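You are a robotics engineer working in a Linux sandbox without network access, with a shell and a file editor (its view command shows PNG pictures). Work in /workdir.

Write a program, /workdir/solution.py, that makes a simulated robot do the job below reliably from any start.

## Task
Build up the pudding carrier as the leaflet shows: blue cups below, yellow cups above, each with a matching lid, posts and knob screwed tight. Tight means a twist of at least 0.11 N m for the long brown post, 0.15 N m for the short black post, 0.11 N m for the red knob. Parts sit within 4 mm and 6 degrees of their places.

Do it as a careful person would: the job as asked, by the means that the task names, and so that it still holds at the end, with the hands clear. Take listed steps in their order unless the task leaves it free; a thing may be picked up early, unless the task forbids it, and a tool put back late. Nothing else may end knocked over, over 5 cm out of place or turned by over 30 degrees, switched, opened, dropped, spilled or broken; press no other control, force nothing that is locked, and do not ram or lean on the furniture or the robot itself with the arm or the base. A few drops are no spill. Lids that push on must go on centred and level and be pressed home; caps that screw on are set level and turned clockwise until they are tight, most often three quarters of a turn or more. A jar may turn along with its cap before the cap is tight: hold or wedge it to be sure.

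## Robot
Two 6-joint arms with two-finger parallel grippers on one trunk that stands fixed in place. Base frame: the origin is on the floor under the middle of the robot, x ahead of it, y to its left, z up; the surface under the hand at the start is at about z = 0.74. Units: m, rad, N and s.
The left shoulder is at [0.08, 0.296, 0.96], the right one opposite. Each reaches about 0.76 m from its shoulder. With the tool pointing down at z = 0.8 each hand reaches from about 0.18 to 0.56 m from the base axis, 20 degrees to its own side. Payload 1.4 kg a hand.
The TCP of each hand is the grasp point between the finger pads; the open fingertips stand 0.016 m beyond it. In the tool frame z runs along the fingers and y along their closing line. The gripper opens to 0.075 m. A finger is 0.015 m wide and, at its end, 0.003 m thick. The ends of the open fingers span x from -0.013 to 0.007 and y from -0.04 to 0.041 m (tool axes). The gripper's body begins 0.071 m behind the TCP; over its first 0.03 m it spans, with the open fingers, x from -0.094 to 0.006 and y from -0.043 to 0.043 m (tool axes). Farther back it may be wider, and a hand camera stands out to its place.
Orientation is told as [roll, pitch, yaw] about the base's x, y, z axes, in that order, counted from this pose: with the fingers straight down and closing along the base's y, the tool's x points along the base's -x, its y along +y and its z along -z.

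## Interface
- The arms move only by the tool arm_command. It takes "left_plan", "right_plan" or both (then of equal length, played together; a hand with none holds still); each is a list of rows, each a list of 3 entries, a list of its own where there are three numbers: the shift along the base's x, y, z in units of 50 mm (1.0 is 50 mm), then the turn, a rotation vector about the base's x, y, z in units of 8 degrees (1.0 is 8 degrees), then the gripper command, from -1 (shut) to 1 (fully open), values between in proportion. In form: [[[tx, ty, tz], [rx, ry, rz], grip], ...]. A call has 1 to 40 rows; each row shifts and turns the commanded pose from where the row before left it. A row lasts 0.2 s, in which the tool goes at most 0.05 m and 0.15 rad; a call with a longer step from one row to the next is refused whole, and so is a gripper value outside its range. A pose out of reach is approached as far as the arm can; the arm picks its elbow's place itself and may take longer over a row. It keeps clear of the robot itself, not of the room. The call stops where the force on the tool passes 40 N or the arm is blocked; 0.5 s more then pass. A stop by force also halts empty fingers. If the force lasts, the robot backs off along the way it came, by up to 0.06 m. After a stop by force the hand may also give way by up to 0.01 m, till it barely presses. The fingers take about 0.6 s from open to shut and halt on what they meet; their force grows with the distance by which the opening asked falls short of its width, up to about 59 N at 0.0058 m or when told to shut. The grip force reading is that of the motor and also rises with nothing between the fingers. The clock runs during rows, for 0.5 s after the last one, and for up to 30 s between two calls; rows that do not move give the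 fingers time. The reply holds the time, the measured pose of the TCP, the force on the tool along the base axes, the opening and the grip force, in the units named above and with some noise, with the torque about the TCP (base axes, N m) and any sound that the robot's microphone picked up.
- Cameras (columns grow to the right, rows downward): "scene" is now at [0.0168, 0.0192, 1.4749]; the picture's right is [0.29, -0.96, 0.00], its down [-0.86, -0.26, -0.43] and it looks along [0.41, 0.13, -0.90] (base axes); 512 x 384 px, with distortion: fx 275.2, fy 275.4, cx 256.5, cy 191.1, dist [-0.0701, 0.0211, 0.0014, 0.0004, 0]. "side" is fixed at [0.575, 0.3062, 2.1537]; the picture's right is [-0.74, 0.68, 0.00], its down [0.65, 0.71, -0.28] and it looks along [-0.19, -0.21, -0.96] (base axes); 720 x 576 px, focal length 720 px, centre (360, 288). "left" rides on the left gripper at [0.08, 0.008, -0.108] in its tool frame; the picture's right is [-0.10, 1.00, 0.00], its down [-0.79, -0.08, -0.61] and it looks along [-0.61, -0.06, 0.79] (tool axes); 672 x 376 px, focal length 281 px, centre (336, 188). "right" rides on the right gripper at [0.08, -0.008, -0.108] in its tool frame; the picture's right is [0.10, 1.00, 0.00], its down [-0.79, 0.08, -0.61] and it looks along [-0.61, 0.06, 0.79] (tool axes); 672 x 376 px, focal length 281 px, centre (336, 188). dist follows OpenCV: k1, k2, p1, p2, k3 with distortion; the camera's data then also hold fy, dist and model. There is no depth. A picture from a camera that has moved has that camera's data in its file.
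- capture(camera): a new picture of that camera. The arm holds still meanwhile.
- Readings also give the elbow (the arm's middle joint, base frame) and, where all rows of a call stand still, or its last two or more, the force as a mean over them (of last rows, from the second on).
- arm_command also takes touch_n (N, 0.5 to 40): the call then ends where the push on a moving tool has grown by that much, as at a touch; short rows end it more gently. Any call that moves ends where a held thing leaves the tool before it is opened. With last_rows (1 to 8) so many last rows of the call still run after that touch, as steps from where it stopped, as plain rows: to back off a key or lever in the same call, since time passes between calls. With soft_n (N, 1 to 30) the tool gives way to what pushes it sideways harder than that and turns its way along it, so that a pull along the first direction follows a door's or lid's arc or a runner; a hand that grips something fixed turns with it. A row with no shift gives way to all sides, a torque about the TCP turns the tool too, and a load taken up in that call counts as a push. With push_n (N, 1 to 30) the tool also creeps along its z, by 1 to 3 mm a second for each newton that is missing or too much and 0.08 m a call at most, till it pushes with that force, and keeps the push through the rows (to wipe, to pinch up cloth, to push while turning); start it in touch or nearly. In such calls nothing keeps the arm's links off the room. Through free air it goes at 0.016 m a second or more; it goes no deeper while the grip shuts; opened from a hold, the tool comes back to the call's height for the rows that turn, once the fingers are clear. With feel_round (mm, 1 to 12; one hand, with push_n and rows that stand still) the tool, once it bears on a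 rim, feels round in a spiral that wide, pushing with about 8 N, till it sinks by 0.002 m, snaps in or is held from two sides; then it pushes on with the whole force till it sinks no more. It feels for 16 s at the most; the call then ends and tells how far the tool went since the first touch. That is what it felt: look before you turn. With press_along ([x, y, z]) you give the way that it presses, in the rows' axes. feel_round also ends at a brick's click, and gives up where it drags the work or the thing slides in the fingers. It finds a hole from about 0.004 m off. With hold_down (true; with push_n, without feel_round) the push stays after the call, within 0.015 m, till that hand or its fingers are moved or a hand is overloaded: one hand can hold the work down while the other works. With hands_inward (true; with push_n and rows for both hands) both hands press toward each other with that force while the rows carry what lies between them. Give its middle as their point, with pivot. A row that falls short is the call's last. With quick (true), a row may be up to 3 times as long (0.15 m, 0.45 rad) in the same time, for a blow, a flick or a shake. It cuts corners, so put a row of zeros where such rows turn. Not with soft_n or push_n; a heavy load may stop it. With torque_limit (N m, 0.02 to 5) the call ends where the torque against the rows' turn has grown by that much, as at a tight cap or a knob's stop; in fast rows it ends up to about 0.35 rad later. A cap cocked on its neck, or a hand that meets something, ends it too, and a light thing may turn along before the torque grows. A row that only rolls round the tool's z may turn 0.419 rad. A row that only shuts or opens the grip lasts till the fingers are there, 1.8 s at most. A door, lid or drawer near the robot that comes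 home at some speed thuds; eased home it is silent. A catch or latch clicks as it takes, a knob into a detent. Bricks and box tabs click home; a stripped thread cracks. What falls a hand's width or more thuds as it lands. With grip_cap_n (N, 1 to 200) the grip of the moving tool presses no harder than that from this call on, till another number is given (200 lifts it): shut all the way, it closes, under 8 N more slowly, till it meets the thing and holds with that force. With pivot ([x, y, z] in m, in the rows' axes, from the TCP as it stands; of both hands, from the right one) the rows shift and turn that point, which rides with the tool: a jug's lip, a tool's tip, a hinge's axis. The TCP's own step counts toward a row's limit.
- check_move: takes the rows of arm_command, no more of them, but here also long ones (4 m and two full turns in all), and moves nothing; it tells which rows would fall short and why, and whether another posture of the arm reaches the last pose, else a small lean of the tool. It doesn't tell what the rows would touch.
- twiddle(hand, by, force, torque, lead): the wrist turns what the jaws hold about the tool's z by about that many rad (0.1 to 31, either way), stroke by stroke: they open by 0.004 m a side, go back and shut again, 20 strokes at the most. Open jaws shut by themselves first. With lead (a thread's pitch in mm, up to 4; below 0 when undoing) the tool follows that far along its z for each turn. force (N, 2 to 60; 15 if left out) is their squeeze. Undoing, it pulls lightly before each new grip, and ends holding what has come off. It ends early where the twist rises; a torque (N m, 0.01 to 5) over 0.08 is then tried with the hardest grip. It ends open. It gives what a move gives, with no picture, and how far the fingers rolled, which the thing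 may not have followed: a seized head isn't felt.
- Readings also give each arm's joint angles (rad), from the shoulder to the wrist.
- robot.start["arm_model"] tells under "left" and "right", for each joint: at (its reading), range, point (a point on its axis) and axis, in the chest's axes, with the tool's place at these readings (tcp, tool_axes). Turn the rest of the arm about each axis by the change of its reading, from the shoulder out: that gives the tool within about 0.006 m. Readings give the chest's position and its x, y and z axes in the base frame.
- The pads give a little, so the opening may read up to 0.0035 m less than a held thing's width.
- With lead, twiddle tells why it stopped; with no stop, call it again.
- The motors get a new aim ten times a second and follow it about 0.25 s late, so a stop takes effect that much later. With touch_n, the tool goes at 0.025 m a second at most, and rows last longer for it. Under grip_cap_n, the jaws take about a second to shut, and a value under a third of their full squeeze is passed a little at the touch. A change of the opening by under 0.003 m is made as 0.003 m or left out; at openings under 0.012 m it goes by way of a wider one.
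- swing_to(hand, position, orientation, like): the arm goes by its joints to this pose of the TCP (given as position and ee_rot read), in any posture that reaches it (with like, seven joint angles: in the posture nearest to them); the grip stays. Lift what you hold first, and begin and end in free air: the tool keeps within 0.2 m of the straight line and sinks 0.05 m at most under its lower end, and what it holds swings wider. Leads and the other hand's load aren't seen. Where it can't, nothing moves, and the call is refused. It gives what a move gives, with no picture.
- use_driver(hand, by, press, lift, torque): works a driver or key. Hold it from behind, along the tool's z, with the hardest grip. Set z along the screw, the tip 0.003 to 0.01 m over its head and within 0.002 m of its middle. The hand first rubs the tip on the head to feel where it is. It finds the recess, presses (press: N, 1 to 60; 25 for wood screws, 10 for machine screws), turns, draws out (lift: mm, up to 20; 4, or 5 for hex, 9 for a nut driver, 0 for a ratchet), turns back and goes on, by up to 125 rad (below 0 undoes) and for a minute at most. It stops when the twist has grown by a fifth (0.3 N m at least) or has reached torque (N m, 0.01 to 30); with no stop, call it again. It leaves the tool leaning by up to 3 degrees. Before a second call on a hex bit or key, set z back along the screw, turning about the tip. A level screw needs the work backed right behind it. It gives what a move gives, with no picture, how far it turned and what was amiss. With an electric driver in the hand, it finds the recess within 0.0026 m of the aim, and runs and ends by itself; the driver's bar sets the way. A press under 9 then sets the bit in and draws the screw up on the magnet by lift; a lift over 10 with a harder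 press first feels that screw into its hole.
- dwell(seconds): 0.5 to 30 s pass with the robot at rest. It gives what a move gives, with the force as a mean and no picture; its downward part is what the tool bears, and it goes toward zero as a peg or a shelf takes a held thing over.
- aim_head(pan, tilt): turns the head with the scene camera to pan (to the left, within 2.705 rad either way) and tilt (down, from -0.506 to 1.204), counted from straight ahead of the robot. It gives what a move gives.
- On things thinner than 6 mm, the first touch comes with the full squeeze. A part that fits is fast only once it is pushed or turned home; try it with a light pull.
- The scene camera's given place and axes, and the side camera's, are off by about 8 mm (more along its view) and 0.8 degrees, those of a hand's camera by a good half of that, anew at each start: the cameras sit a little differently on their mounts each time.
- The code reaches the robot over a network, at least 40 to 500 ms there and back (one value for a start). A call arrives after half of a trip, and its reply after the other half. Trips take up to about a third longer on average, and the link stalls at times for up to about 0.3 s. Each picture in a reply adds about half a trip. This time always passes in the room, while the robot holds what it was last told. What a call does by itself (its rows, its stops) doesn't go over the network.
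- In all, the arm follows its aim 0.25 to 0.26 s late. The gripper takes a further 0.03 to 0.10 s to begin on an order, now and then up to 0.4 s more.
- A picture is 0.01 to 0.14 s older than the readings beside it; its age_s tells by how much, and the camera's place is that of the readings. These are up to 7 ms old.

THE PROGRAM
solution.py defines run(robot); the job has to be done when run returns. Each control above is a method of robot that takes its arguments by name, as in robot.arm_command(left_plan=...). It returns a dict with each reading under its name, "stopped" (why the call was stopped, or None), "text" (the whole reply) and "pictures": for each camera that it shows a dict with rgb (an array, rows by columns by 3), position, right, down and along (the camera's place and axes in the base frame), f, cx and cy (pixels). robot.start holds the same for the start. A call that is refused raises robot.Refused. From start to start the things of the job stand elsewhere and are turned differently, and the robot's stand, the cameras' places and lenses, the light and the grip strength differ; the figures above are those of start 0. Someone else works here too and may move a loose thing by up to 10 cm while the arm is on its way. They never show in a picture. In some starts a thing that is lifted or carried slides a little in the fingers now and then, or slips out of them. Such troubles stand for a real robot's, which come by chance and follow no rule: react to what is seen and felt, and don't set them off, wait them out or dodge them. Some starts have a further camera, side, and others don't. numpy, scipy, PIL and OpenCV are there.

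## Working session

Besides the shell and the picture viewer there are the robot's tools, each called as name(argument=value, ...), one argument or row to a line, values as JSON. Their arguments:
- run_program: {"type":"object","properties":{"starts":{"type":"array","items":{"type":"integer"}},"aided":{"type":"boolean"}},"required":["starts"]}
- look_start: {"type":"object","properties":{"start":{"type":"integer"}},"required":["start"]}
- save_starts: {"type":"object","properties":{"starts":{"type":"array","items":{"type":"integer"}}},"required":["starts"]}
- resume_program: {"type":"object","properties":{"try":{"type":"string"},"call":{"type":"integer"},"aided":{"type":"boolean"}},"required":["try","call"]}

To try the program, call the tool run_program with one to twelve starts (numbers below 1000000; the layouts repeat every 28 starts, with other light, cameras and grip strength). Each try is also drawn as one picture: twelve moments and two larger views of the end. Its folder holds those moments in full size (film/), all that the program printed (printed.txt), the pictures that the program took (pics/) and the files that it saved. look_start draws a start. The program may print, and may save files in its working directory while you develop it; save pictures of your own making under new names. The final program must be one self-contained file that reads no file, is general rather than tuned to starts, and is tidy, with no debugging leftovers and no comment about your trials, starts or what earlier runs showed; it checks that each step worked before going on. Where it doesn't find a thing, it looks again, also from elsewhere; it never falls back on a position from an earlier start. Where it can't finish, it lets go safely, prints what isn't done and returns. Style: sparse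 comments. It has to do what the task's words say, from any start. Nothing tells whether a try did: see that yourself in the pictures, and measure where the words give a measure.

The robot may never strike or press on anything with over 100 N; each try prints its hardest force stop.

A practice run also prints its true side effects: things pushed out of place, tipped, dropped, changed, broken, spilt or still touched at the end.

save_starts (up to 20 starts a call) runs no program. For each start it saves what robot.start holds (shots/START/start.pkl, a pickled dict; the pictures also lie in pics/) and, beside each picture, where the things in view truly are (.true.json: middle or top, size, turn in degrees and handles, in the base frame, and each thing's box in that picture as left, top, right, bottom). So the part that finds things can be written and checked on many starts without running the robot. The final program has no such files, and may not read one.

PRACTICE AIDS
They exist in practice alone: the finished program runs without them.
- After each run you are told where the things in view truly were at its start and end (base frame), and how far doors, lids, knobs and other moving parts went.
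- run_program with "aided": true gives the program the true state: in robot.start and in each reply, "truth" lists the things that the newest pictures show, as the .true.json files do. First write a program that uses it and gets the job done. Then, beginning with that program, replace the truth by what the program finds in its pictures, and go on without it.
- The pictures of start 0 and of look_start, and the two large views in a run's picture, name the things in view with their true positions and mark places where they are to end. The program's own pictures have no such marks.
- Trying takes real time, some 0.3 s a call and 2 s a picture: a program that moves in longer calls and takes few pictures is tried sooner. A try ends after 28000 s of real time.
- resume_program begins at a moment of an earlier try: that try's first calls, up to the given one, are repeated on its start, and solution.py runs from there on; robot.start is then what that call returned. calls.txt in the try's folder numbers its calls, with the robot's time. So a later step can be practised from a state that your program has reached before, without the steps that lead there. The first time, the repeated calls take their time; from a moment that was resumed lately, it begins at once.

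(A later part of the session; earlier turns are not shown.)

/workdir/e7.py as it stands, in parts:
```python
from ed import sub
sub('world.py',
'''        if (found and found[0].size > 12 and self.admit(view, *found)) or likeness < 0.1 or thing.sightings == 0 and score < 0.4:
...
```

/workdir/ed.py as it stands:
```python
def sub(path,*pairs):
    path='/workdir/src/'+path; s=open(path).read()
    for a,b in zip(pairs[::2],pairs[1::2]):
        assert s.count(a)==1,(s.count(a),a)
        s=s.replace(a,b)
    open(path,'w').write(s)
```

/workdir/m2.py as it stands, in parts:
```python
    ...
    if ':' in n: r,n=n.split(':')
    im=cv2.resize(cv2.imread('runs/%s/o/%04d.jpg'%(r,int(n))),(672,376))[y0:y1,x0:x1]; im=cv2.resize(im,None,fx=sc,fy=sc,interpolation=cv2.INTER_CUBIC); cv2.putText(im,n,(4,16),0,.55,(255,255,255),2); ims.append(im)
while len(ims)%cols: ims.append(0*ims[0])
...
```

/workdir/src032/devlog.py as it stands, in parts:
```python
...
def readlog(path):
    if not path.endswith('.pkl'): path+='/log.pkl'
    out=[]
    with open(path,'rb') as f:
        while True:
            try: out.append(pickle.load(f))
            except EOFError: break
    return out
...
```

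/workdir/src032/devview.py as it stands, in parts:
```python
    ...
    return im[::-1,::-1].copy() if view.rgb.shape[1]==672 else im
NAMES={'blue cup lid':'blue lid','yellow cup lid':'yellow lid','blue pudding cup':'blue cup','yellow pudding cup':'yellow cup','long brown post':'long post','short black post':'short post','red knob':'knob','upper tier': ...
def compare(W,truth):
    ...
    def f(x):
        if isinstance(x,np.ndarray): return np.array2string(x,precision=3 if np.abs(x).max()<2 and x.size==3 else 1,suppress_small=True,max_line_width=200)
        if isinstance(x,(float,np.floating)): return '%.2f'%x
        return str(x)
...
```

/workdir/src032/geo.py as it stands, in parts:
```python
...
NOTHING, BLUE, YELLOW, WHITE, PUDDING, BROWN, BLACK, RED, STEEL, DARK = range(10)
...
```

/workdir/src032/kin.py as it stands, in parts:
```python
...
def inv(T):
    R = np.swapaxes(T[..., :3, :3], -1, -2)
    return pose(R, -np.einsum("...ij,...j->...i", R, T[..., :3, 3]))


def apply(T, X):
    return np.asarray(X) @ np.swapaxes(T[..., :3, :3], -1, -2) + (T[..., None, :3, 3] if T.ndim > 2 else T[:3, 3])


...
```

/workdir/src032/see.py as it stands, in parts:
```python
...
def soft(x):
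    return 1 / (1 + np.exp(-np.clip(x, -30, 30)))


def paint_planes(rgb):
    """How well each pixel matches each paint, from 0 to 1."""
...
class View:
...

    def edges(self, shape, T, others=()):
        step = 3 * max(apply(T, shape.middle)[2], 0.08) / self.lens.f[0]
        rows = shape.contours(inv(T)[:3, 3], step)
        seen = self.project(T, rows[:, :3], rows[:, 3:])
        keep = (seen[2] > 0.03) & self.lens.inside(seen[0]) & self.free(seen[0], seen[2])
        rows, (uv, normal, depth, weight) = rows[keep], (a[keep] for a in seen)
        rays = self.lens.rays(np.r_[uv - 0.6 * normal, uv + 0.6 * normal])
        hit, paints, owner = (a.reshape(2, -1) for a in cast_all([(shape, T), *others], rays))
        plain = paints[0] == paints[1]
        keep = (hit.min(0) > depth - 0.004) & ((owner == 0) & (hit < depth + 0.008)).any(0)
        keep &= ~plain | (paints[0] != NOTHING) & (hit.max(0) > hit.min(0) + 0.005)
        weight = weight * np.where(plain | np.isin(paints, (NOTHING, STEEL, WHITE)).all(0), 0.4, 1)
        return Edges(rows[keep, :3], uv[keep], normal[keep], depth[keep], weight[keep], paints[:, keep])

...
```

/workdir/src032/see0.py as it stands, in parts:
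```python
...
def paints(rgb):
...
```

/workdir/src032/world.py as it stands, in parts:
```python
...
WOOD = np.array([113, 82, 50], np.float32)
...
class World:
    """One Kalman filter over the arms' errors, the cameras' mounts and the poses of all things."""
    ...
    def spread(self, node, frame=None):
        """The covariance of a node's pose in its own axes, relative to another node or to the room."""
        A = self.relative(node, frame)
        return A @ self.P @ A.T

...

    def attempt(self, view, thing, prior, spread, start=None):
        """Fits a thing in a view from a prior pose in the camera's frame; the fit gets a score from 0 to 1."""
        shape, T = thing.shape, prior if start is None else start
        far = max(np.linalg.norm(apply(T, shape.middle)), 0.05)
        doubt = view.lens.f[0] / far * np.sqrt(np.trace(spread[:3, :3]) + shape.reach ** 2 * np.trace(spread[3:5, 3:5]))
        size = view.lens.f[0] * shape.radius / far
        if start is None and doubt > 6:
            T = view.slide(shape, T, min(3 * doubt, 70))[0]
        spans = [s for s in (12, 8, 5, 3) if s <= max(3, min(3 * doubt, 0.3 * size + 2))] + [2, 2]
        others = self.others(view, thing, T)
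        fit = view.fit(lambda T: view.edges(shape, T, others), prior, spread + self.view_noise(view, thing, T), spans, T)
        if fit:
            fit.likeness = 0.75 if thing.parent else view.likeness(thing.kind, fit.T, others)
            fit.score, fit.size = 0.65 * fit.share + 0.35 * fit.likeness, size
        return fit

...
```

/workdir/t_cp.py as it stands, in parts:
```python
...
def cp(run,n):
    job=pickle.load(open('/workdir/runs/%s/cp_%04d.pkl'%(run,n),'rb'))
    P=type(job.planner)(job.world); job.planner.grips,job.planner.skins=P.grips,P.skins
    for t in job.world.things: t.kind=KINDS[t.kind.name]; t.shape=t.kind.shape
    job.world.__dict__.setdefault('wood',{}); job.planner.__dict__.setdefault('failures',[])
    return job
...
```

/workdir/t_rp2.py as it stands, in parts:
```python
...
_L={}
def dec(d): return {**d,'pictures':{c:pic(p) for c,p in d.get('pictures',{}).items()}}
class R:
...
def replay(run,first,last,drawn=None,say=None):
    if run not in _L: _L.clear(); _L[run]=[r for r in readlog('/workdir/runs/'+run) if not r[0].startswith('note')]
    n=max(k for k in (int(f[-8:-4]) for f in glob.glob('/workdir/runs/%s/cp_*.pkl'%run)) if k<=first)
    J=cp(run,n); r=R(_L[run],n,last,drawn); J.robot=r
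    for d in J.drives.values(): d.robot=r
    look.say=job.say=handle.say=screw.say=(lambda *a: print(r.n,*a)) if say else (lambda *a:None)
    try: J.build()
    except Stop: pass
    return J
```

```bash
cd /workdir && cat > m3.py <<'E'
# m3.py run n n n : raw crops round the true long post
import sys,cv2,numpy as np
sys.path.insert(0,'src')
run=sys.argv[1]; ims=[]
for n in sys.argv[2:]:
    im=cv2.imread('runs/%s/o/%04d.jpg'%(run,int(n))); im=cv2.resize(im,(672,376)); im=im[100:376,130:540]; im=cv2.resize(im,None,fx=1.0,fy=1.0); cv2.putText(im,n,(4,16),0,.55,(255,255,255),2); ims.append(im)
while len(ims)%4: ims.append(0*ims[0])
cv2.imwrite('v/m.png',np.vstack([np.hstack(ims[i:i+4]) for i in range(0,len(ims),4)]))
E
python m3.py 032_start321 189 194 196 200 202 220 222 224 251 253 282 284 286 313 315 333
```

```text
(no output)
```

View /workdir/v/m.png

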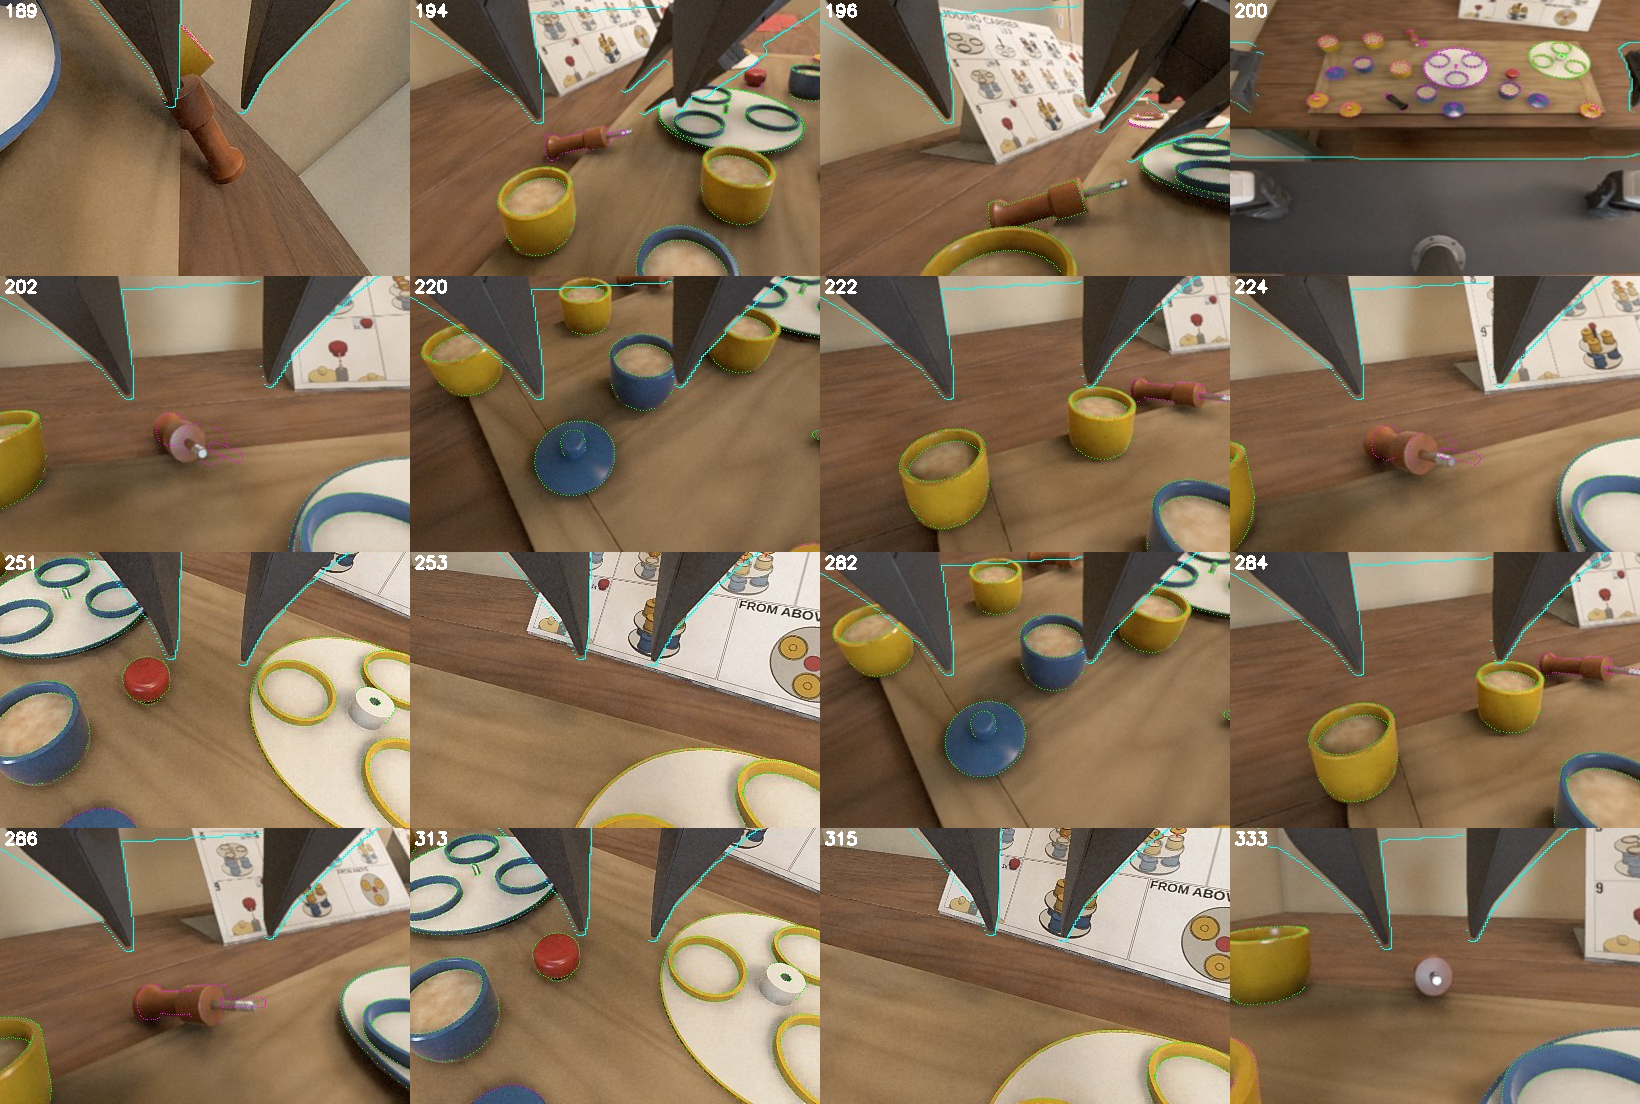

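```bash
cd /workdir && cat stub.py src/dev.py t_cp.py; cat src/move.py
```

```text
import sys; sys.path.insert(0,'/workdir/src')
import job
from dev import *
def run(robot):
    try: job.run(Dev(robot))
    except Exception: say(traceback.format_exc()); print(traceback.format_exc())
import os, json, traceback
from devview import *
import devview
class Dev(Logged):
    t=0
    def __init__(s,robot):
        super().__init__(robot); devview.CLOCK[0]=s; os.makedirs('o',exist_ok=True); s.truth=None
    def put(s,name,kw,rep):
        s.t=rep.get('time_s',s.t); s.truth=rep.get('truth') or getattr(s,'truth',None); super().put(name,kw,rep)
    def drawn(s,W,view):
        cv2.imwrite('o/%04d.jpg'%s.n,overlay(W,view),[cv2.IMWRITE_JPEG_QUALITY,88])
    def checkpoint(s,job,tag=''):
        job.robot=None
        for d in job.drives.values(): d.robot=None
        P=job.planner; keep=P.grips,P.skins; P.grips=P.skins=None; L=job.world.lenses; job.world.lenses={}
        pickle.dump(job,open('cp_%04d.pkl'%s.n,'wb')); P.grips,P.skins=keep; job.world.lenses=L
        s.attach(job); say('checkpoint',tag)
    def attach(s,job):
        job.robot=s
        for d in job.drives.values(): d.robot=s
    def restore(s,run,n):
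        job=pickle.load(open('/workdir/runs/%s/cp_%04d.pkl'%(run,n),'rb')); s.n=n; s.attach(job)
        P=type(job.planner)(job.world); job.planner.grips,job.planner.skins=P.grips,P.skins
        for t in job.world.things: t.kind=KINDS[t.kind.name]; t.shape=t.kind.shape
        job.world.__dict__.setdefault('wood',{}); job.planner.__dict__.setdefault('failures',[])
        return job
    def report(s,W):
        if s.truth:
            out,extra=compare(W,s.truth)
            say('truth:',' '.join('%s %s'%(n[:2]+n.split()[-1][:1],'MISSING' if d is None else '(%.0f %.0f %.0f %.0f)%d'%(*d,tl,b.sightings)) for n,d,tl,t,b in out),'extra',[(t.kind.name,t.middle.round(2).tolist(),t.sightings) for t in extra])
    def yaws(s):
        return [next((int(t['yaw']) for t in s.truth or [] if k in t['name']),None) for k in ('long','tier','short','knob')]
    def stroke(s,J,S,limit,reached,stopped,reply):
        h=S.drive.hand; b=J.base.pose; tier=[t for t in J.world.of('tier') if t.placed]
        say('  stroke %.2f %5.1f %4.0f %s Tz %.2f F %.0f'%(limit,reached/DEGREE,S.turned/DEGREE,'trip' if stopped and 'torque' in stopped else stopped,reply[h+'_torque'][2],reply[h+'_grip_force']),s.yaws(),'z %.1f'%(S.thing.T[2,3]*1000),'base',(b[:2,3]-J.world.home[:2])*1000,'%.1f'%(np.arctan2(b[1,0],b[0,0])/DEGREE),*['tier %.1f'%((between(b,t.pose)[5]/DEGREE+60)%120-60) for t in tier])
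import sys; sys.path.insert(0,'/workdir/'+__import__('os').environ.get('SRC','src'))
from job import *
import pickle
np.set_printoptions(precision=3,suppress=True,linewidth=200)
def cp(run,n):
    job=pickle.load(open('/workdir/runs/%s/cp_%04d.pkl'%(run,n),'rb'))
    P=type(job.planner)(job.world); job.planner.grips,job.planner.skins=P.grips,P.skins
    for t in job.world.things: t.kind=KINDS[t.kind.name]; t.shape=t.kind.shape
    job.world.__dict__.setdefault('wood',{}); job.planner.__dict__.setdefault('failures',[])
    return job
def show(J):
    for t in J.world.things: print(t.kind.name,t.middle,round(np.degrees(tilt_of(t.pose))),t.sightings,'placed' if t.placed else 'held' if t.held else '')
from world import *

MAX_OPENING = 0.075
DEADBAND = np.array([3.6, 13.4, 6.9, 5.7, 5.4, 5.3]) / 1000
SCATTER = np.array([2, 4, 5, 4, 3, 3]) / 1000
STIFFNESS = np.array([80, 80, 80, 10, 10, 10])
JOINT_SETS = [np.flatnonzero(chosen) for chosen in itertools.product((0, 1), repeat=6) if any(chosen)]
BRISK, LOADED, GENTLE, SLOW = (0.04, 0.135), (0.022, 0.11), (0.014, 0.06), (0.005, 0.03)


class Setback(Exception):
    """A step went wrong; the job looks again and goes on from what it sees. weight: how much patience that costs."""

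    def __init__(self, reason, weight=1):
        super().__init__(reason)
        self.weight = weight


class Drive:
    """Moves one arm. aim is where its motors pull to; friction holds each joint within DEADBAND of that.
    load is the upward force that the tool is to give, to bear a weight or, below 0, to press."""

    def __init__(self, robot, world, hand):
        self.robot, self.world, self.hand, self.arm = robot, world, hand, world.arms[hand]
        self.aim, self.doubt, self.grip = read_joints(robot.start, hand), spread_of(0.003, 0.008), 1.0
        self.load = 0.0
        self.note(robot.start)

    def note(self, reply):
        self.reply, q = reply, read_joints(reply, self.hand)
        self.world.move_arm(self.hand, q, self.aim - q, reply[self.hand + "_grip_width"])

    def strain(self, q):
        return jacobian(self.hand, q)[..., 2, :] * self.load / STIFFNESS

    def send(self, aims, rests=0, touching=False, expect=(), **options):
        """Plays a list of aims as rows; gives why it stopped, if it did, and one of the words in expect tells of it."""
        aims = [self.aim, *(within_limits(aim, 0.012) for aim in aims)]
        aims = np.array(aims + aims[-1:] * rests)
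        T, rows = fk(self.hand, aims), []
        for step in np.round([offset(A, B) for A, B in zip(T, T[1:])], 7):
            parts = int(max(np.linalg.norm(step[:3]) / 0.049, np.linalg.norm(step[3:]) / 0.147)) + 1
            rows += [[(step[:3] / 0.05 / parts).tolist(), (step[3:] / DEGREE / 8 / parts).tolist(), self.grip]] * parts
        for start in range(0, len(rows), 40):
            reply = self.robot.arm_command(**{self.hand + "_plan": rows[start:start + 40]}, **options)
            stopped = reply["stopped"] or next((key for key in reply if "out of reach" in key), None)
            if stopped:
                break
        q, free = read_joints(reply, self.hand), True
        if stopped:
            self.aim, self.doubt = q, spread_of(0.003, 0.012)
        else:
            travel = np.abs(offset(T[0], T[-1]))
            self.aim = aims[-1]
            self.doubt = self.doubt + spread_of(0.0003 + 0.004 * travel[:3].max(), 0.0007 + 0.002 * travel[3:].max())
            if not touching and bend_of(q) > 0.2:
                free = self.correct_aim(q, np.sign(self.aim - aims[max(len(aims) - rests - 4, 0)]))
        self.note(reply)
        other = self.world.arms[other_than(self.hand)]
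        self.world.move_arm(other.hand, read_joints(reply, other.hand), other.lag, other.width)
        if stopped and not any(word in stopped for word in expect):
            raise Setback(f"the {self.hand} arm stopped: {stopped}")
        if not free:
            raise Setback(f"the {self.hand} arm has run into something")
        return stopped

    def correct_aim(self, q, way):
        """The commanded pose is never told, but a joint that has moved trails it by its friction; tells whether the arm is free."""
        moved = (q - self.arm.q) * way > 0.004
        miss, A = q + moved * way * DEADBAND + self.strain(q) - self.aim, np.linalg.inv(jacobian(self.hand, (q + self.aim) / 2))
        S = A @ self.doubt @ A.T + np.diag(np.where(moved, SCATTER, 2 * DEADBAND) ** 2)
        if miss @ np.linalg.solve(S, miss) > 60:
            self.robot.note("aim", miss=miss, moved=moved, step=0 * miss, nis=miss @ np.linalg.solve(S, miss))  #dev
            self.doubt = self.doubt + spread_of(0.004, 0.012)
            return False
        gain = self.doubt @ A.T @ np.linalg.inv(S)
        step, T = gain @ miss, fk(self.hand, self.aim)
        aim, room = ik(self.hand, pose(exp_rot(step[3:]) @ T[:3, :3], T[:3, 3] + step[:3]))
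        if room > 0:
            self.aim, self.doubt = aim, self.doubt - gain @ A @ self.doubt
        self.robot.note("aim", miss=miss, moved=moved, step=step, nis=miss @ np.linalg.solve(S, miss))  #dev
        return True

    def aims(self, path, speed, lead):
        """Aims that take the joints along a path with an easy start and end, ahead of it by their friction."""
        T = fk(self.hand, path)
        steps = np.maximum(np.linalg.norm(np.diff(T[:, :3, 3], axis=0), axis=1) / speed[0],
                           np.linalg.norm(log_rot(T[1:, :3, :3] @ T[:-1, :3, :3].swapaxes(1, 2)), axis=1) / speed[1])
        done = np.r_[0, np.cumsum(steps + 1e-9)]
        count = int(done[-1] + 1.5) + (done[-1] > 3)
        pace = np.minimum(1, np.minimum(np.arange(1, count + 1) / 2, np.arange(count, 0, -1) / 2.5))
        at = np.r_[0, np.cumsum(pace)] / pace.sum() * done[-1]
        qs, out = np.stack([np.interp(at, done, path[:, j]) for j in range(6)], 1), []
        for a, b, strain in zip(qs, qs[1:], self.strain(qs[1:])):
            lead = np.clip(lead + (b - a) / 0.002 * DEADBAND, -DEADBAND, DEADBAND)
            out.append(b + lead + strain)
        return out

    def follow(self, *paths, speed=BRISK, **options):
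        aims = [self.aim]
        for path in paths:
            aims += self.aims(path, speed, np.clip(aims[-1] - path[0] - self.strain(path[0]), -DEADBAND, DEADBAND))
        return self.send(aims[1:], **options)

    def straight(self, T):
        """Readings along the tool's straight line to T, or None where the arm can't follow it."""
        q, room = self.arm.joints(line(self.arm.tool, T, 12))
        return q if room[1:].min() >= min(room[0], 0.005) else None

    def go(self, T, speed=GENTLE, **options):
        path = self.straight(T)
        if path is None:
            raise Setback(f"the {self.hand} arm can't reach that far")
        return self.follow(path, speed=speed, **options)

    def home_in(self, T, point=(0, 0, 0), within=(0.0015, 0.0015, 0.0015), tries=4):
        """Nudges the arm till a point of the tool is where it would be with the tool at T."""
        last, scale = np.zeros(6), np.r_[within, 0.025, 0.025, 0.025]
        for attempt in range(tries + 1):
            here = apply(self.arm.tool, point)
            left = np.r_[apply(T, point) - here, offset(self.arm.tool, T)[3:]]
            self.left = left[:3]  #dev
            if attempt == tries or np.linalg.norm((left / scale).reshape(2, 3), axis=1).max() < 1:
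                return
            if np.linalg.norm(left[:3]) > 0.008 or np.linalg.norm(left[3:]) > 0.05:
                self.go(T)
                continue
            J, before = (np.c_[np.cross(self.arm.axes, here - self.arm.points), self.arm.axes] / scale).T, self.arm.q
            step = self.surest_step(J, left / scale)
            way = np.sign(step)
            aim = np.where(way == 0, self.aim, before + step + way * DEADBAND * 0.9 + self.strain(before))
            stuck = (way == last) & (way != 0)
            harder = way * np.maximum(way * aim, way * self.aim + np.maximum(np.abs(step), 0.002) * 0.8)
            self.send([np.where(stuck, harder, aim)], expect=["reach"])
            self.robot.note("nudge", step=step, got=self.arm.q - before, lead=self.aim - self.arm.q, stuck=stuck, left=left[:3], q=before, within=within, after=apply(T, point) - apply(self.arm.tool, point))  #dev
            last = way * (way * (self.arm.q - before) < 0.4 * np.abs(step))

    @staticmethod
    def surest_step(J, error):
        """Joints stick and slip, so each one that is moved adds scatter: the step uses as few as pay."""
        best, least = None, np.inf
        for joints in JOINT_SETS:
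            A, step = J[:, joints], np.zeros(6)
            step[joints] = np.linalg.solve(A.T @ A + np.eye(len(joints)) / 0.04 ** 2, A.T @ error)
            cost = ((J @ step - error) ** 2).sum() + 0.5 * ((A * SCATTER[joints]) ** 2).sum() + (step ** 2).sum() / 0.04 ** 2
            if cost < least:
                best, least = step, cost
        return best

    def press(self, force):
        """Leans straight down on what the hand holds; 0 ends that."""
        self.load = -force
        self.send([self.arm.q + self.strain(self.arm.q)], 1, touching=True, expect=[""])

    @property
    def opening(self):
        return (self.grip + 1) / 2 * MAX_OPENING

    def set_grip(self, grip, rests, **options):
        self.grip, self.doubt = grip, self.doubt + spread_of([0, 0, 0.001], 0)
        self.send([], rests, touching=True, **options)

    def open(self, width):
        if self.load:
            self.press(0)
        self.set_grip(float(np.clip(2 * width / MAX_OPENING - 1, -1, 1)), 1, expect=[""])

    def close(self, force):
        self.set_grip(-1.0, 2, grip_cap_n=force)
        return self.arm.width
```

```bash
cd /workdir && nproc && python - <<'E'
from ed import sub
sub('see.py','''    def edges(self, shape, T, others=()):
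''','''    def edges(self, shape, T, others=(), painted=True):
''','''weight[keep], paints[:, keep])''','''weight[keep], paints[:, keep] if painted else NOTHING + 0 * paints[:, keep])''')
sub('world.py','''    def attempt(self, view, thing, prior, spread, start=None):''','''    def attempt(self, view, thing, prior, spread, start=None, painted=True):''',
'''        if start is None and doubt > 6:
''','''        if start is None and doubt > 6 and painted:
''',
'''view.edges(shape, T, others), prior''','''view.edges(shape, T, others, painted), prior''')
E
grep -n "NOTHING" src/geo.py | head -3
cat > t_bl.py <<'E'
from t_rp2 import *
import world, sys
run=sys.argv[1]
L=[r for r in readlog('/workdir/runs/'+run) if not r[0].startswith('note')]
NAMES={'long post':'long','short post':'short','knob':'knob','blue cup':'blue pudding','yellow cup':'yellow pudding','blue lid':'blue lid','yellow lid':'yellow lid','tier':'tier'}
import devview
orc=world.World.reconsider; cur=[None]
def rc(self,view,thing,score,likeness):
    if thing.sightings:
        prior=inv(view.camera.pose)@thing.pose; f=self.attempt(view,thing,prior,self.spread(thing,view.camera),painted=False)
        n=cur[0].n
        tr=L[n][2].get('truth') or []
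        key=thing.kind.name.split()
        c=[t for t in tr if all(k in t['name'] for k in key)]
        d=min([np.linalg.norm(np.array(t['centre'])-thing.middle) for t in c],default=-1)
        if f: print('BL',run,n,thing.kind.name,'s',thing.sightings,'score %.2f like %.2f | share %.2f n %.0f size %.0f shift %.1f | true %.0f'%(score,likeness,f.share,f.count,f.size,np.linalg.norm(apply(f.T,thing.shape.middle)-apply(prior,thing.shape.middle))*1000,d*1000),flush=True)
    orc(self,view,thing,score,likeness)
world.World.reconsider=rc
oi=R.__init__
def ini(s,*a): oi(s,*a); cur[0]=s
R.__init__=ini
cps=sorted(int(f[-8:-4]) for f in glob.glob('/workdir/runs/%s/cp_*.pkl'%run))
replay(run,cps[0],int(sys.argv[2]))
print('END',run,cur[0].n)
E
mkdir -p bl; for s in 321 308 314 315 324 325 328 331 332 309 312 318; do echo $s; done | OMP_NUM_THREADS=1 timeout 560 xargs -P 4 -I{} sh -c 'python t_bl.py 032_start{} 560 > bl/{}.txt 2>&1'; grep -h END bl/*.txt; cat bl/*.txt | grep -c BL
```

```text
2
6:NOTHING, BLUE, YELLOW, WHITE, PUDDING, BROWN, BLACK, RED, STEEL, DARK = range(10)
88:        return depth, np.where(np.isfinite(depth), self.paint[first], NOTHING)
139:        return self.block.cast(eye, rays), np.full(len(rays), NOTHING)
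END 032_start308 561
END 032_start314 561
END 032_start315 561
60
```

```bash
cd /workdir; grep -h BL bl/*.txt | sort -k13,13 | awk '{print}' | cut -c8-140 | sort -t'|' -k2,2r | head -70; pgrep -f t_bl.py | wc -l
```

```text
start314 57 short post s 6 score 0.54 like 0.06 | share 0.89 n 48 size 11 shift 2.2 | true 2
start308 57 short post s 2 score 0.54 like 0.52 | share 0.86 n 89 size 14 shift 2.7 | true 13
start321 116 short post s 9 score 0.53 like 0.37 | share 0.85 n 8 size 4 shift 4.9 | true 6
start321 402 short post s 29 score 0.54 like 0.38 | share 0.85 n 8 size 4 shift 4.6 | true 5
start321 200 short post s 17 score 0.53 like 0.37 | share 0.85 n 8 size 4 shift 4.5 | true 6
start321 177 short post s 16 score 0.53 like 0.37 | share 0.85 n 8 size 4 shift 4.3 | true 6
start321 264 short post s 21 score 0.53 like 0.37 | share 0.85 n 8 size 4 shift 4.3 | true 5
start321 326 short post s 25 score 0.52 like 0.36 | share 0.84 n 8 size 4 shift 4.5 | true 5
start321 342 short post s 25 score 0.53 like 0.36 | share 0.84 n 8 size 4 shift 4.3 | true 5
start314 67 long post s 3 score 0.53 like 0.54 | share 0.71 n 129 size 24 shift 1.2 | true 5
start321 103 long post s 2 score 0.38 like 0.22 | share 0.70 n 35 size 10 shift 1.1 | true 6
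start315 479 yellow lid s 18 score 0.52 like 0.76 | share 0.69 n 20 size 11 shift 0.3 | true 7
start321 96 long post s 2 score 0.31 like 0.17 | share 0.68 n 37 size 11 shift 0.8 | true 6
start314 429 knob s 30 score 0.50 like 0.55 | share 0.68 n 21 size 18 shift 3.3 | true 4
start325 73 yellow lid s 6 score 0.53 like 0.80 | share 0.68 n 21 size 17 shift 1.7 | true 10
start321 98 long post s 2 score 0.36 like 0.18 | share 0.67 n 40 size 11 shift 0.5 | true 6
start308 217 knob s 9 score 0.54 like 0.57 | share 0.66 n 22 size 20 shift 2.1 | true 11
start325 76 yellow lid s 6 score 0.54 like 0.74 | share 0.66 n 19 size 17 shift 0.2 | true 10
start325 76 yellow lid s 7 score 0.54 like 0.75 | share 0.63 n 40 size 21 shift 2.9 | true 10
start321 333 long post s 2 score 0.14 like 0.03 | share 0.62 n 48 size 19 shift 0.8 | true 5
start325 83 yellow lid s 6 score 0.55 like 0.72 | share 0.62 n 18 size 17 shift 0.2 | true 10
start321 177 blue cup s 20 score 0.40 like 0.55 | share 0.59 n 17 size 8 shift 0.3 | true 5
start321 402 blue cup s 42 score 0.44 like 0.55 | share 0.59 n 17 size 8 shift 0.3 | true 5
start321 116 blue cup s 13 score 0.39 like 0.54 | share 0.59 n 17 size 8 shift 0.2 | true 5
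start321 200 blue cup s 24 score 0.41 like 0.55 | share 0.59 n 17 size 8 shift 0.2 | true 5
start321 326 blue cup s 38 score 0.52 like 0.67 | share 0.59 n 16 size 7 shift 2.6 | true 6
start321 342 blue cup s 39 score 0.53 like 0.67 | share 0.59 n 16 size 7 shift 2.4 | true 6
start321 326 blue cup s 35 score 0.45 like 0.55 | share 0.58 n 17 size 8 shift 0.5 | true 5
start321 342 blue cup s 35 score 0.45 like 0.55 | share 0.58 n 17 size 8 shift 0.4 | true 5
start321 264 blue cup s 29 score 0.40 like 0.55 | share 0.58 n 17 size 8 shift 0.3 | true 5
start321 116 blue cup s 17 score 0.50 like 0.66 | share 0.58 n 16 size 7 shift 1.8 | true 6
start321 200 blue cup s 24 score 0.51 like 0.66 | share 0.58 n 16 size 7 shift 1.6 | true 6
start321 177 blue cup s 23 score 0.50 like 0.66 | share 0.58 n 16 size 7 shift 1.5 | true 6
start321 264 blue cup s 31 score 0.50 like 0.66 | share 0.58 n 16 size 7 shift 1.2 | true 6
start325 284 yellow lid s 5 score 0.54 like 0.63 | share 0.57 n 35 size 17 shift 2.2 | true 9
start321 200 blue cup s 42 score 0.54 like 0.66 | share 0.57 n 19 size 8 shift 2.7 | true 6
start321 177 blue cup s 41 score 0.54 like 0.67 | share 0.57 n 19 size 8 shift 2.4 | true 6
start321 264 blue cup s 48 score 0.54 like 0.67 | share 0.57 n 19 size 8 shift 2.1 | true 6
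start321 342 blue cup s 53 score 0.55 like 0.68 | share 0.57 n 19 size 8 shift 1.6 | true 6
start315 75 tier s 23 score 0.55 like 0.45 | share 0.56 n 58 size 44 shift 1.0 | true 9
start321 146 long post s 2 score 0.08 like 0.02 | share 0.56 n 44 size 20 shift 0.9 | true 6
start321 326 blue cup s 53 score 0.54 like 0.68 | share 0.56 n 19 size 8 shift 1.3 | true 6
start315 260 short post s 12 score 0.36 like 0.45 | share 0.54 n 50 size 11 shift 3.6 | true 11
start315 270 short post s 12 score 0.44 like 0.53 | share 0.53 n 66 size 11 shift 4.1 | true 11
start315 258 short post s 12 score 0.38 like 0.48 | share 0.52 n 62 size 11 shift 4.6 | true 11
start308 266 yellow lid s 11 score 0.40 like 0.29 | share 0.51 n 35 size 16 shift 2.7 | true 13
start325 274 yellow lid s 5 score 0.54 like 0.76 | share 0.48 n 25 size 18 shift 1.1 | true 9
start321 116 long post s 1 score 0.38 like 0.47 | share 0.48 n 18 size 3 shift 1.7 | true 13
start321 106 long post s 2 score 0.10 like 0.03 | share 0.46 n 49 size 20 shift 0.7 | true 6
start328 240 short post s 5 score 0.48 like 0.61 | share 0.42 n 11 size 8 shift 0.9 | true 8
start321 200 long post s 1 score 0.44 like 0.53 | share 0.41 n 18 size 3 shift 2.3 | true 13
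start321 167 long post s 2 score 0.33 like 0.43 | share 0.40 n 39 size 10 shift 5.4 | true 19
start315 329 short post s 12 score 0.32 like 0.50 | share 0.38 n 57 size 11 shift 3.1 | true 11
start321 169 long post s 2 score -0.01 like -0.03 | share 0.34 n 33 size 10 shift 2.6 | true 19
start321 202 long post s 1 score 0.28 like 0.20 | share 0.33 n 73 size 18 shift 1.8 | true 13
start321 118 long post s 1 score 0.01 like 0.02 | share 0.33 n 43 size 15 shift 0.5 | true 13
start321 158 long post s 2 score 0.37 like 0.36 | share 0.31 n 26 size 14 shift 4.3 | true 19
start314 515 knob s 4 score 0.22 like 0.38 | share 0.27 n 25 size 15 shift 1.7 | true 10
start321 189 long post s 2 score 0.14 like 0.21 | share 0.22 n 104 size 24 shift 0.7 | true 32
start321 204 long post s 1 score 0.02 like 0.03 | share 0.16 n 67 size 22 shift 0.8 | true 13
0
```

```bash
cd /workdir && cat > t_gl.py <<'E'
from t_rp2 import *
import world
run='032_start321'
L=[r for r in readlog('/workdir/runs/'+run) if not r[0].startswith('note')]
J=cp(run,85); W=J.world
ims=[]
for n,(u,v) in {106:(342,248),146:(326,246),333:(333,248),202:(314,265),224:(315,277),286:(310,277),196:(330,306),90:(330,262)}.items():
    cam,p=list(dec(L[n][2])['pictures'].items())[0]
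    g=WOOD/np.median(W.wood[cam],0); rgb=np.minimum(p['rgb'].astype(np.float32)*g,255*g.min())
    P=paint_planes(rgb); log=np.log(cv2.GaussianBlur(rgb,(0,0),.5)+8); a,b=log[...,0]-log[...,1],log[...,1]-log[...,2]
    w=np.s_[v-50:v+50,u-60:u+60]
    g3=lambda x:np.repeat(np.clip(x,0,1)[...,None]*255,3,2)
    print(n,[ (np.round([a[v+d,u+8],b[v+d,u+8],log[v+d,u+8].max()],2).tolist()) for d in (-12,0,12,35)])
    pale=soft((0.8*a-b-0.04)/0.03)*soft((log.max(2)-4.15)/0.1)*soft((a-0.08)/.02)
    ims.append(np.vstack([rgb[w][...,::-1],g3(P[BROWN][w]),g3(P[STEEL][w]),g3(a[w]),g3(b[w]),g3(pale[w])]))
cv2.imwrite('v/m.png',cv2.resize(np.hstack(ims),None,fx=1.5,fy=1.5))
E
python t_gl.py
```

```text
106 [[0.10000000149011612, 0.17000000178813934, 5.019999980926514], [0.09000000357627869, 0.1599999964237213, 5.0], [0.10000000149011612, 0.18000000715255737, 4.989999771118164], [0.05999999865889549, 0.1599999964237213, 4.960000038146973]]
146 [[0.10999999940395355, 0.1599999964237213, 5.070000171661377], [0.09000000357627869, 0.17000000178813934, 5.050000190734863], [0.10000000149011612, 0.17000000178813934, 5.059999942779541], [0.07000000029802322, 0.15000000596046448, 5.090000152587891]]
333 [[0.20000000298023224, 0.28999999165534973, 4.920000076293945], [0.17000000178813934, 0.25, 4.920000076293945], [0.15000000596046448, 0.23000000417232513, 4.949999809265137], [0.11999999731779099, 0.23000000417232513, 4.980000019073486]]
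202 [[0.10999999940395355, 0.20000000298023224, 5.199999809265137], [0.10000000149011612, 0.20000000298023224, 5.179999828338623], [0.10000000149011612, 0.18000000715255737, 5.190000057220459], [0.09000000357627869, 0.1899999976158142, 5.159999847412109]]
224 [[0.23999999463558197, 0.4099999964237213, 4.869999885559082], [0.23999999463558197, 0.4000000059604645, 4.889999866485596], [0.2199999988079071, 0.3799999952316284, 4.940000057220459], [0.11999999731779099, 0.23999999463558197, 5.099999904632568]]
286 [[0.07000000029802322, 0.10000000149011612, 5.409999847412109], [0.07000000029802322, 0.10000000149011612, 5.269999980926514], [0.09000000357627869, 0.15000000596046448, 5.289999961853027], [0.07000000029802322, 0.10000000149011612, 5.420000076293945]]
196 [[0.09000000357627869, 0.1599999964237213, 5.079999923706055], [0.10000000149011612, 0.1599999964237213, 5.03000020980835], [0.11999999731779099, 0.18000000715255737, 4.869999885559082], [0.20000000298023224, 0.18000000715255737, 2.759999990463257]]
90 [[0.05000000074505806, 0.029999999329447746, 5.539999961853027], [0.029999999329447746, 0.019999999552965164, 5.579999923706055], [0.05000000074505806, 0.029999999329447746, 5.539999961853027], [0.03999999910593033, 0.03999999910593033, 5.539999961853027]][ WARN:0@2.663] global loadsave.cpp:1063 imwrite_ Unsupported depth image for selected encoder is fallbacked to CV_8U.
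```

View /workdir/v/m.png

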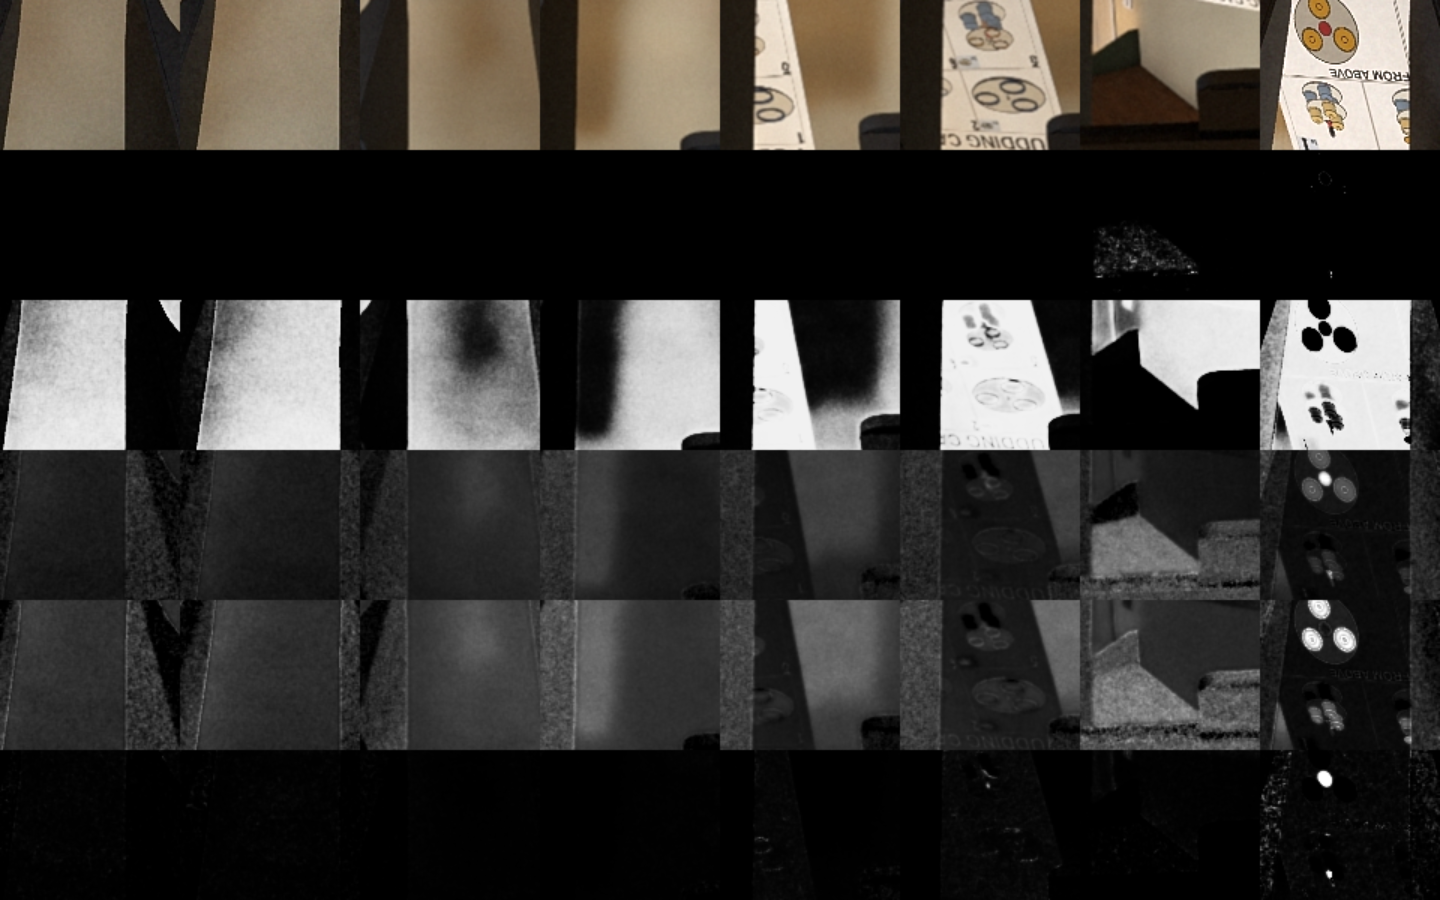

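```bash
cd /workdir && sed -i "s/rgb=np.minimum(p\['rgb'\].astype/rgb=np.minimum(p['rgb'][::-1,::-1].astype/" t_gl.py && sed -i 's/np.round(\[a\[v+d,u+8\],b\[v+d,u+8\],log\[v+d,u+8\].max()\],2).tolist()/"%.2f %.2f %.2f"%(a[v+d,u+8],b[v+d,u+8],log[v+d,u+8].max())/' t_gl.py && python t_gl.py 2>&1 | grep -v WARN
```

```text
106 ['0.31 0.07 4.72', '0.27 0.04 4.74', '0.18 0.00 4.64', '0.35 0.47 4.10']
146 ['0.29 0.07 4.76', '0.19 -0.04 4.70', '0.10 -0.05 4.65', '0.19 0.35 4.05']
333 ['0.25 0.02 4.94', '0.17 0.03 4.88', '0.32 0.06 4.81', '0.33 0.48 4.38']
202 ['0.40 0.17 4.89', '0.52 0.38 4.48', '0.42 0.26 4.56', '0.31 0.51 4.36']
224 ['0.55 0.38 4.92', '0.45 0.41 4.52', '0.54 0.40 4.70', '0.32 0.47 4.44']
286 ['0.59 0.56 4.46', '0.68 0.72 4.15', '0.68 0.59 3.77', '0.24 0.41 4.24']
196 ['0.40 0.39 4.73', '0.69 0.68 4.38', '0.76 0.64 3.62', '0.47 1.37 4.34']
90 ['0.07 -0.02 2.98', '-0.07 0.08 2.30', '0.12 0.09 2.80', '0.19 0.38 3.76']
```

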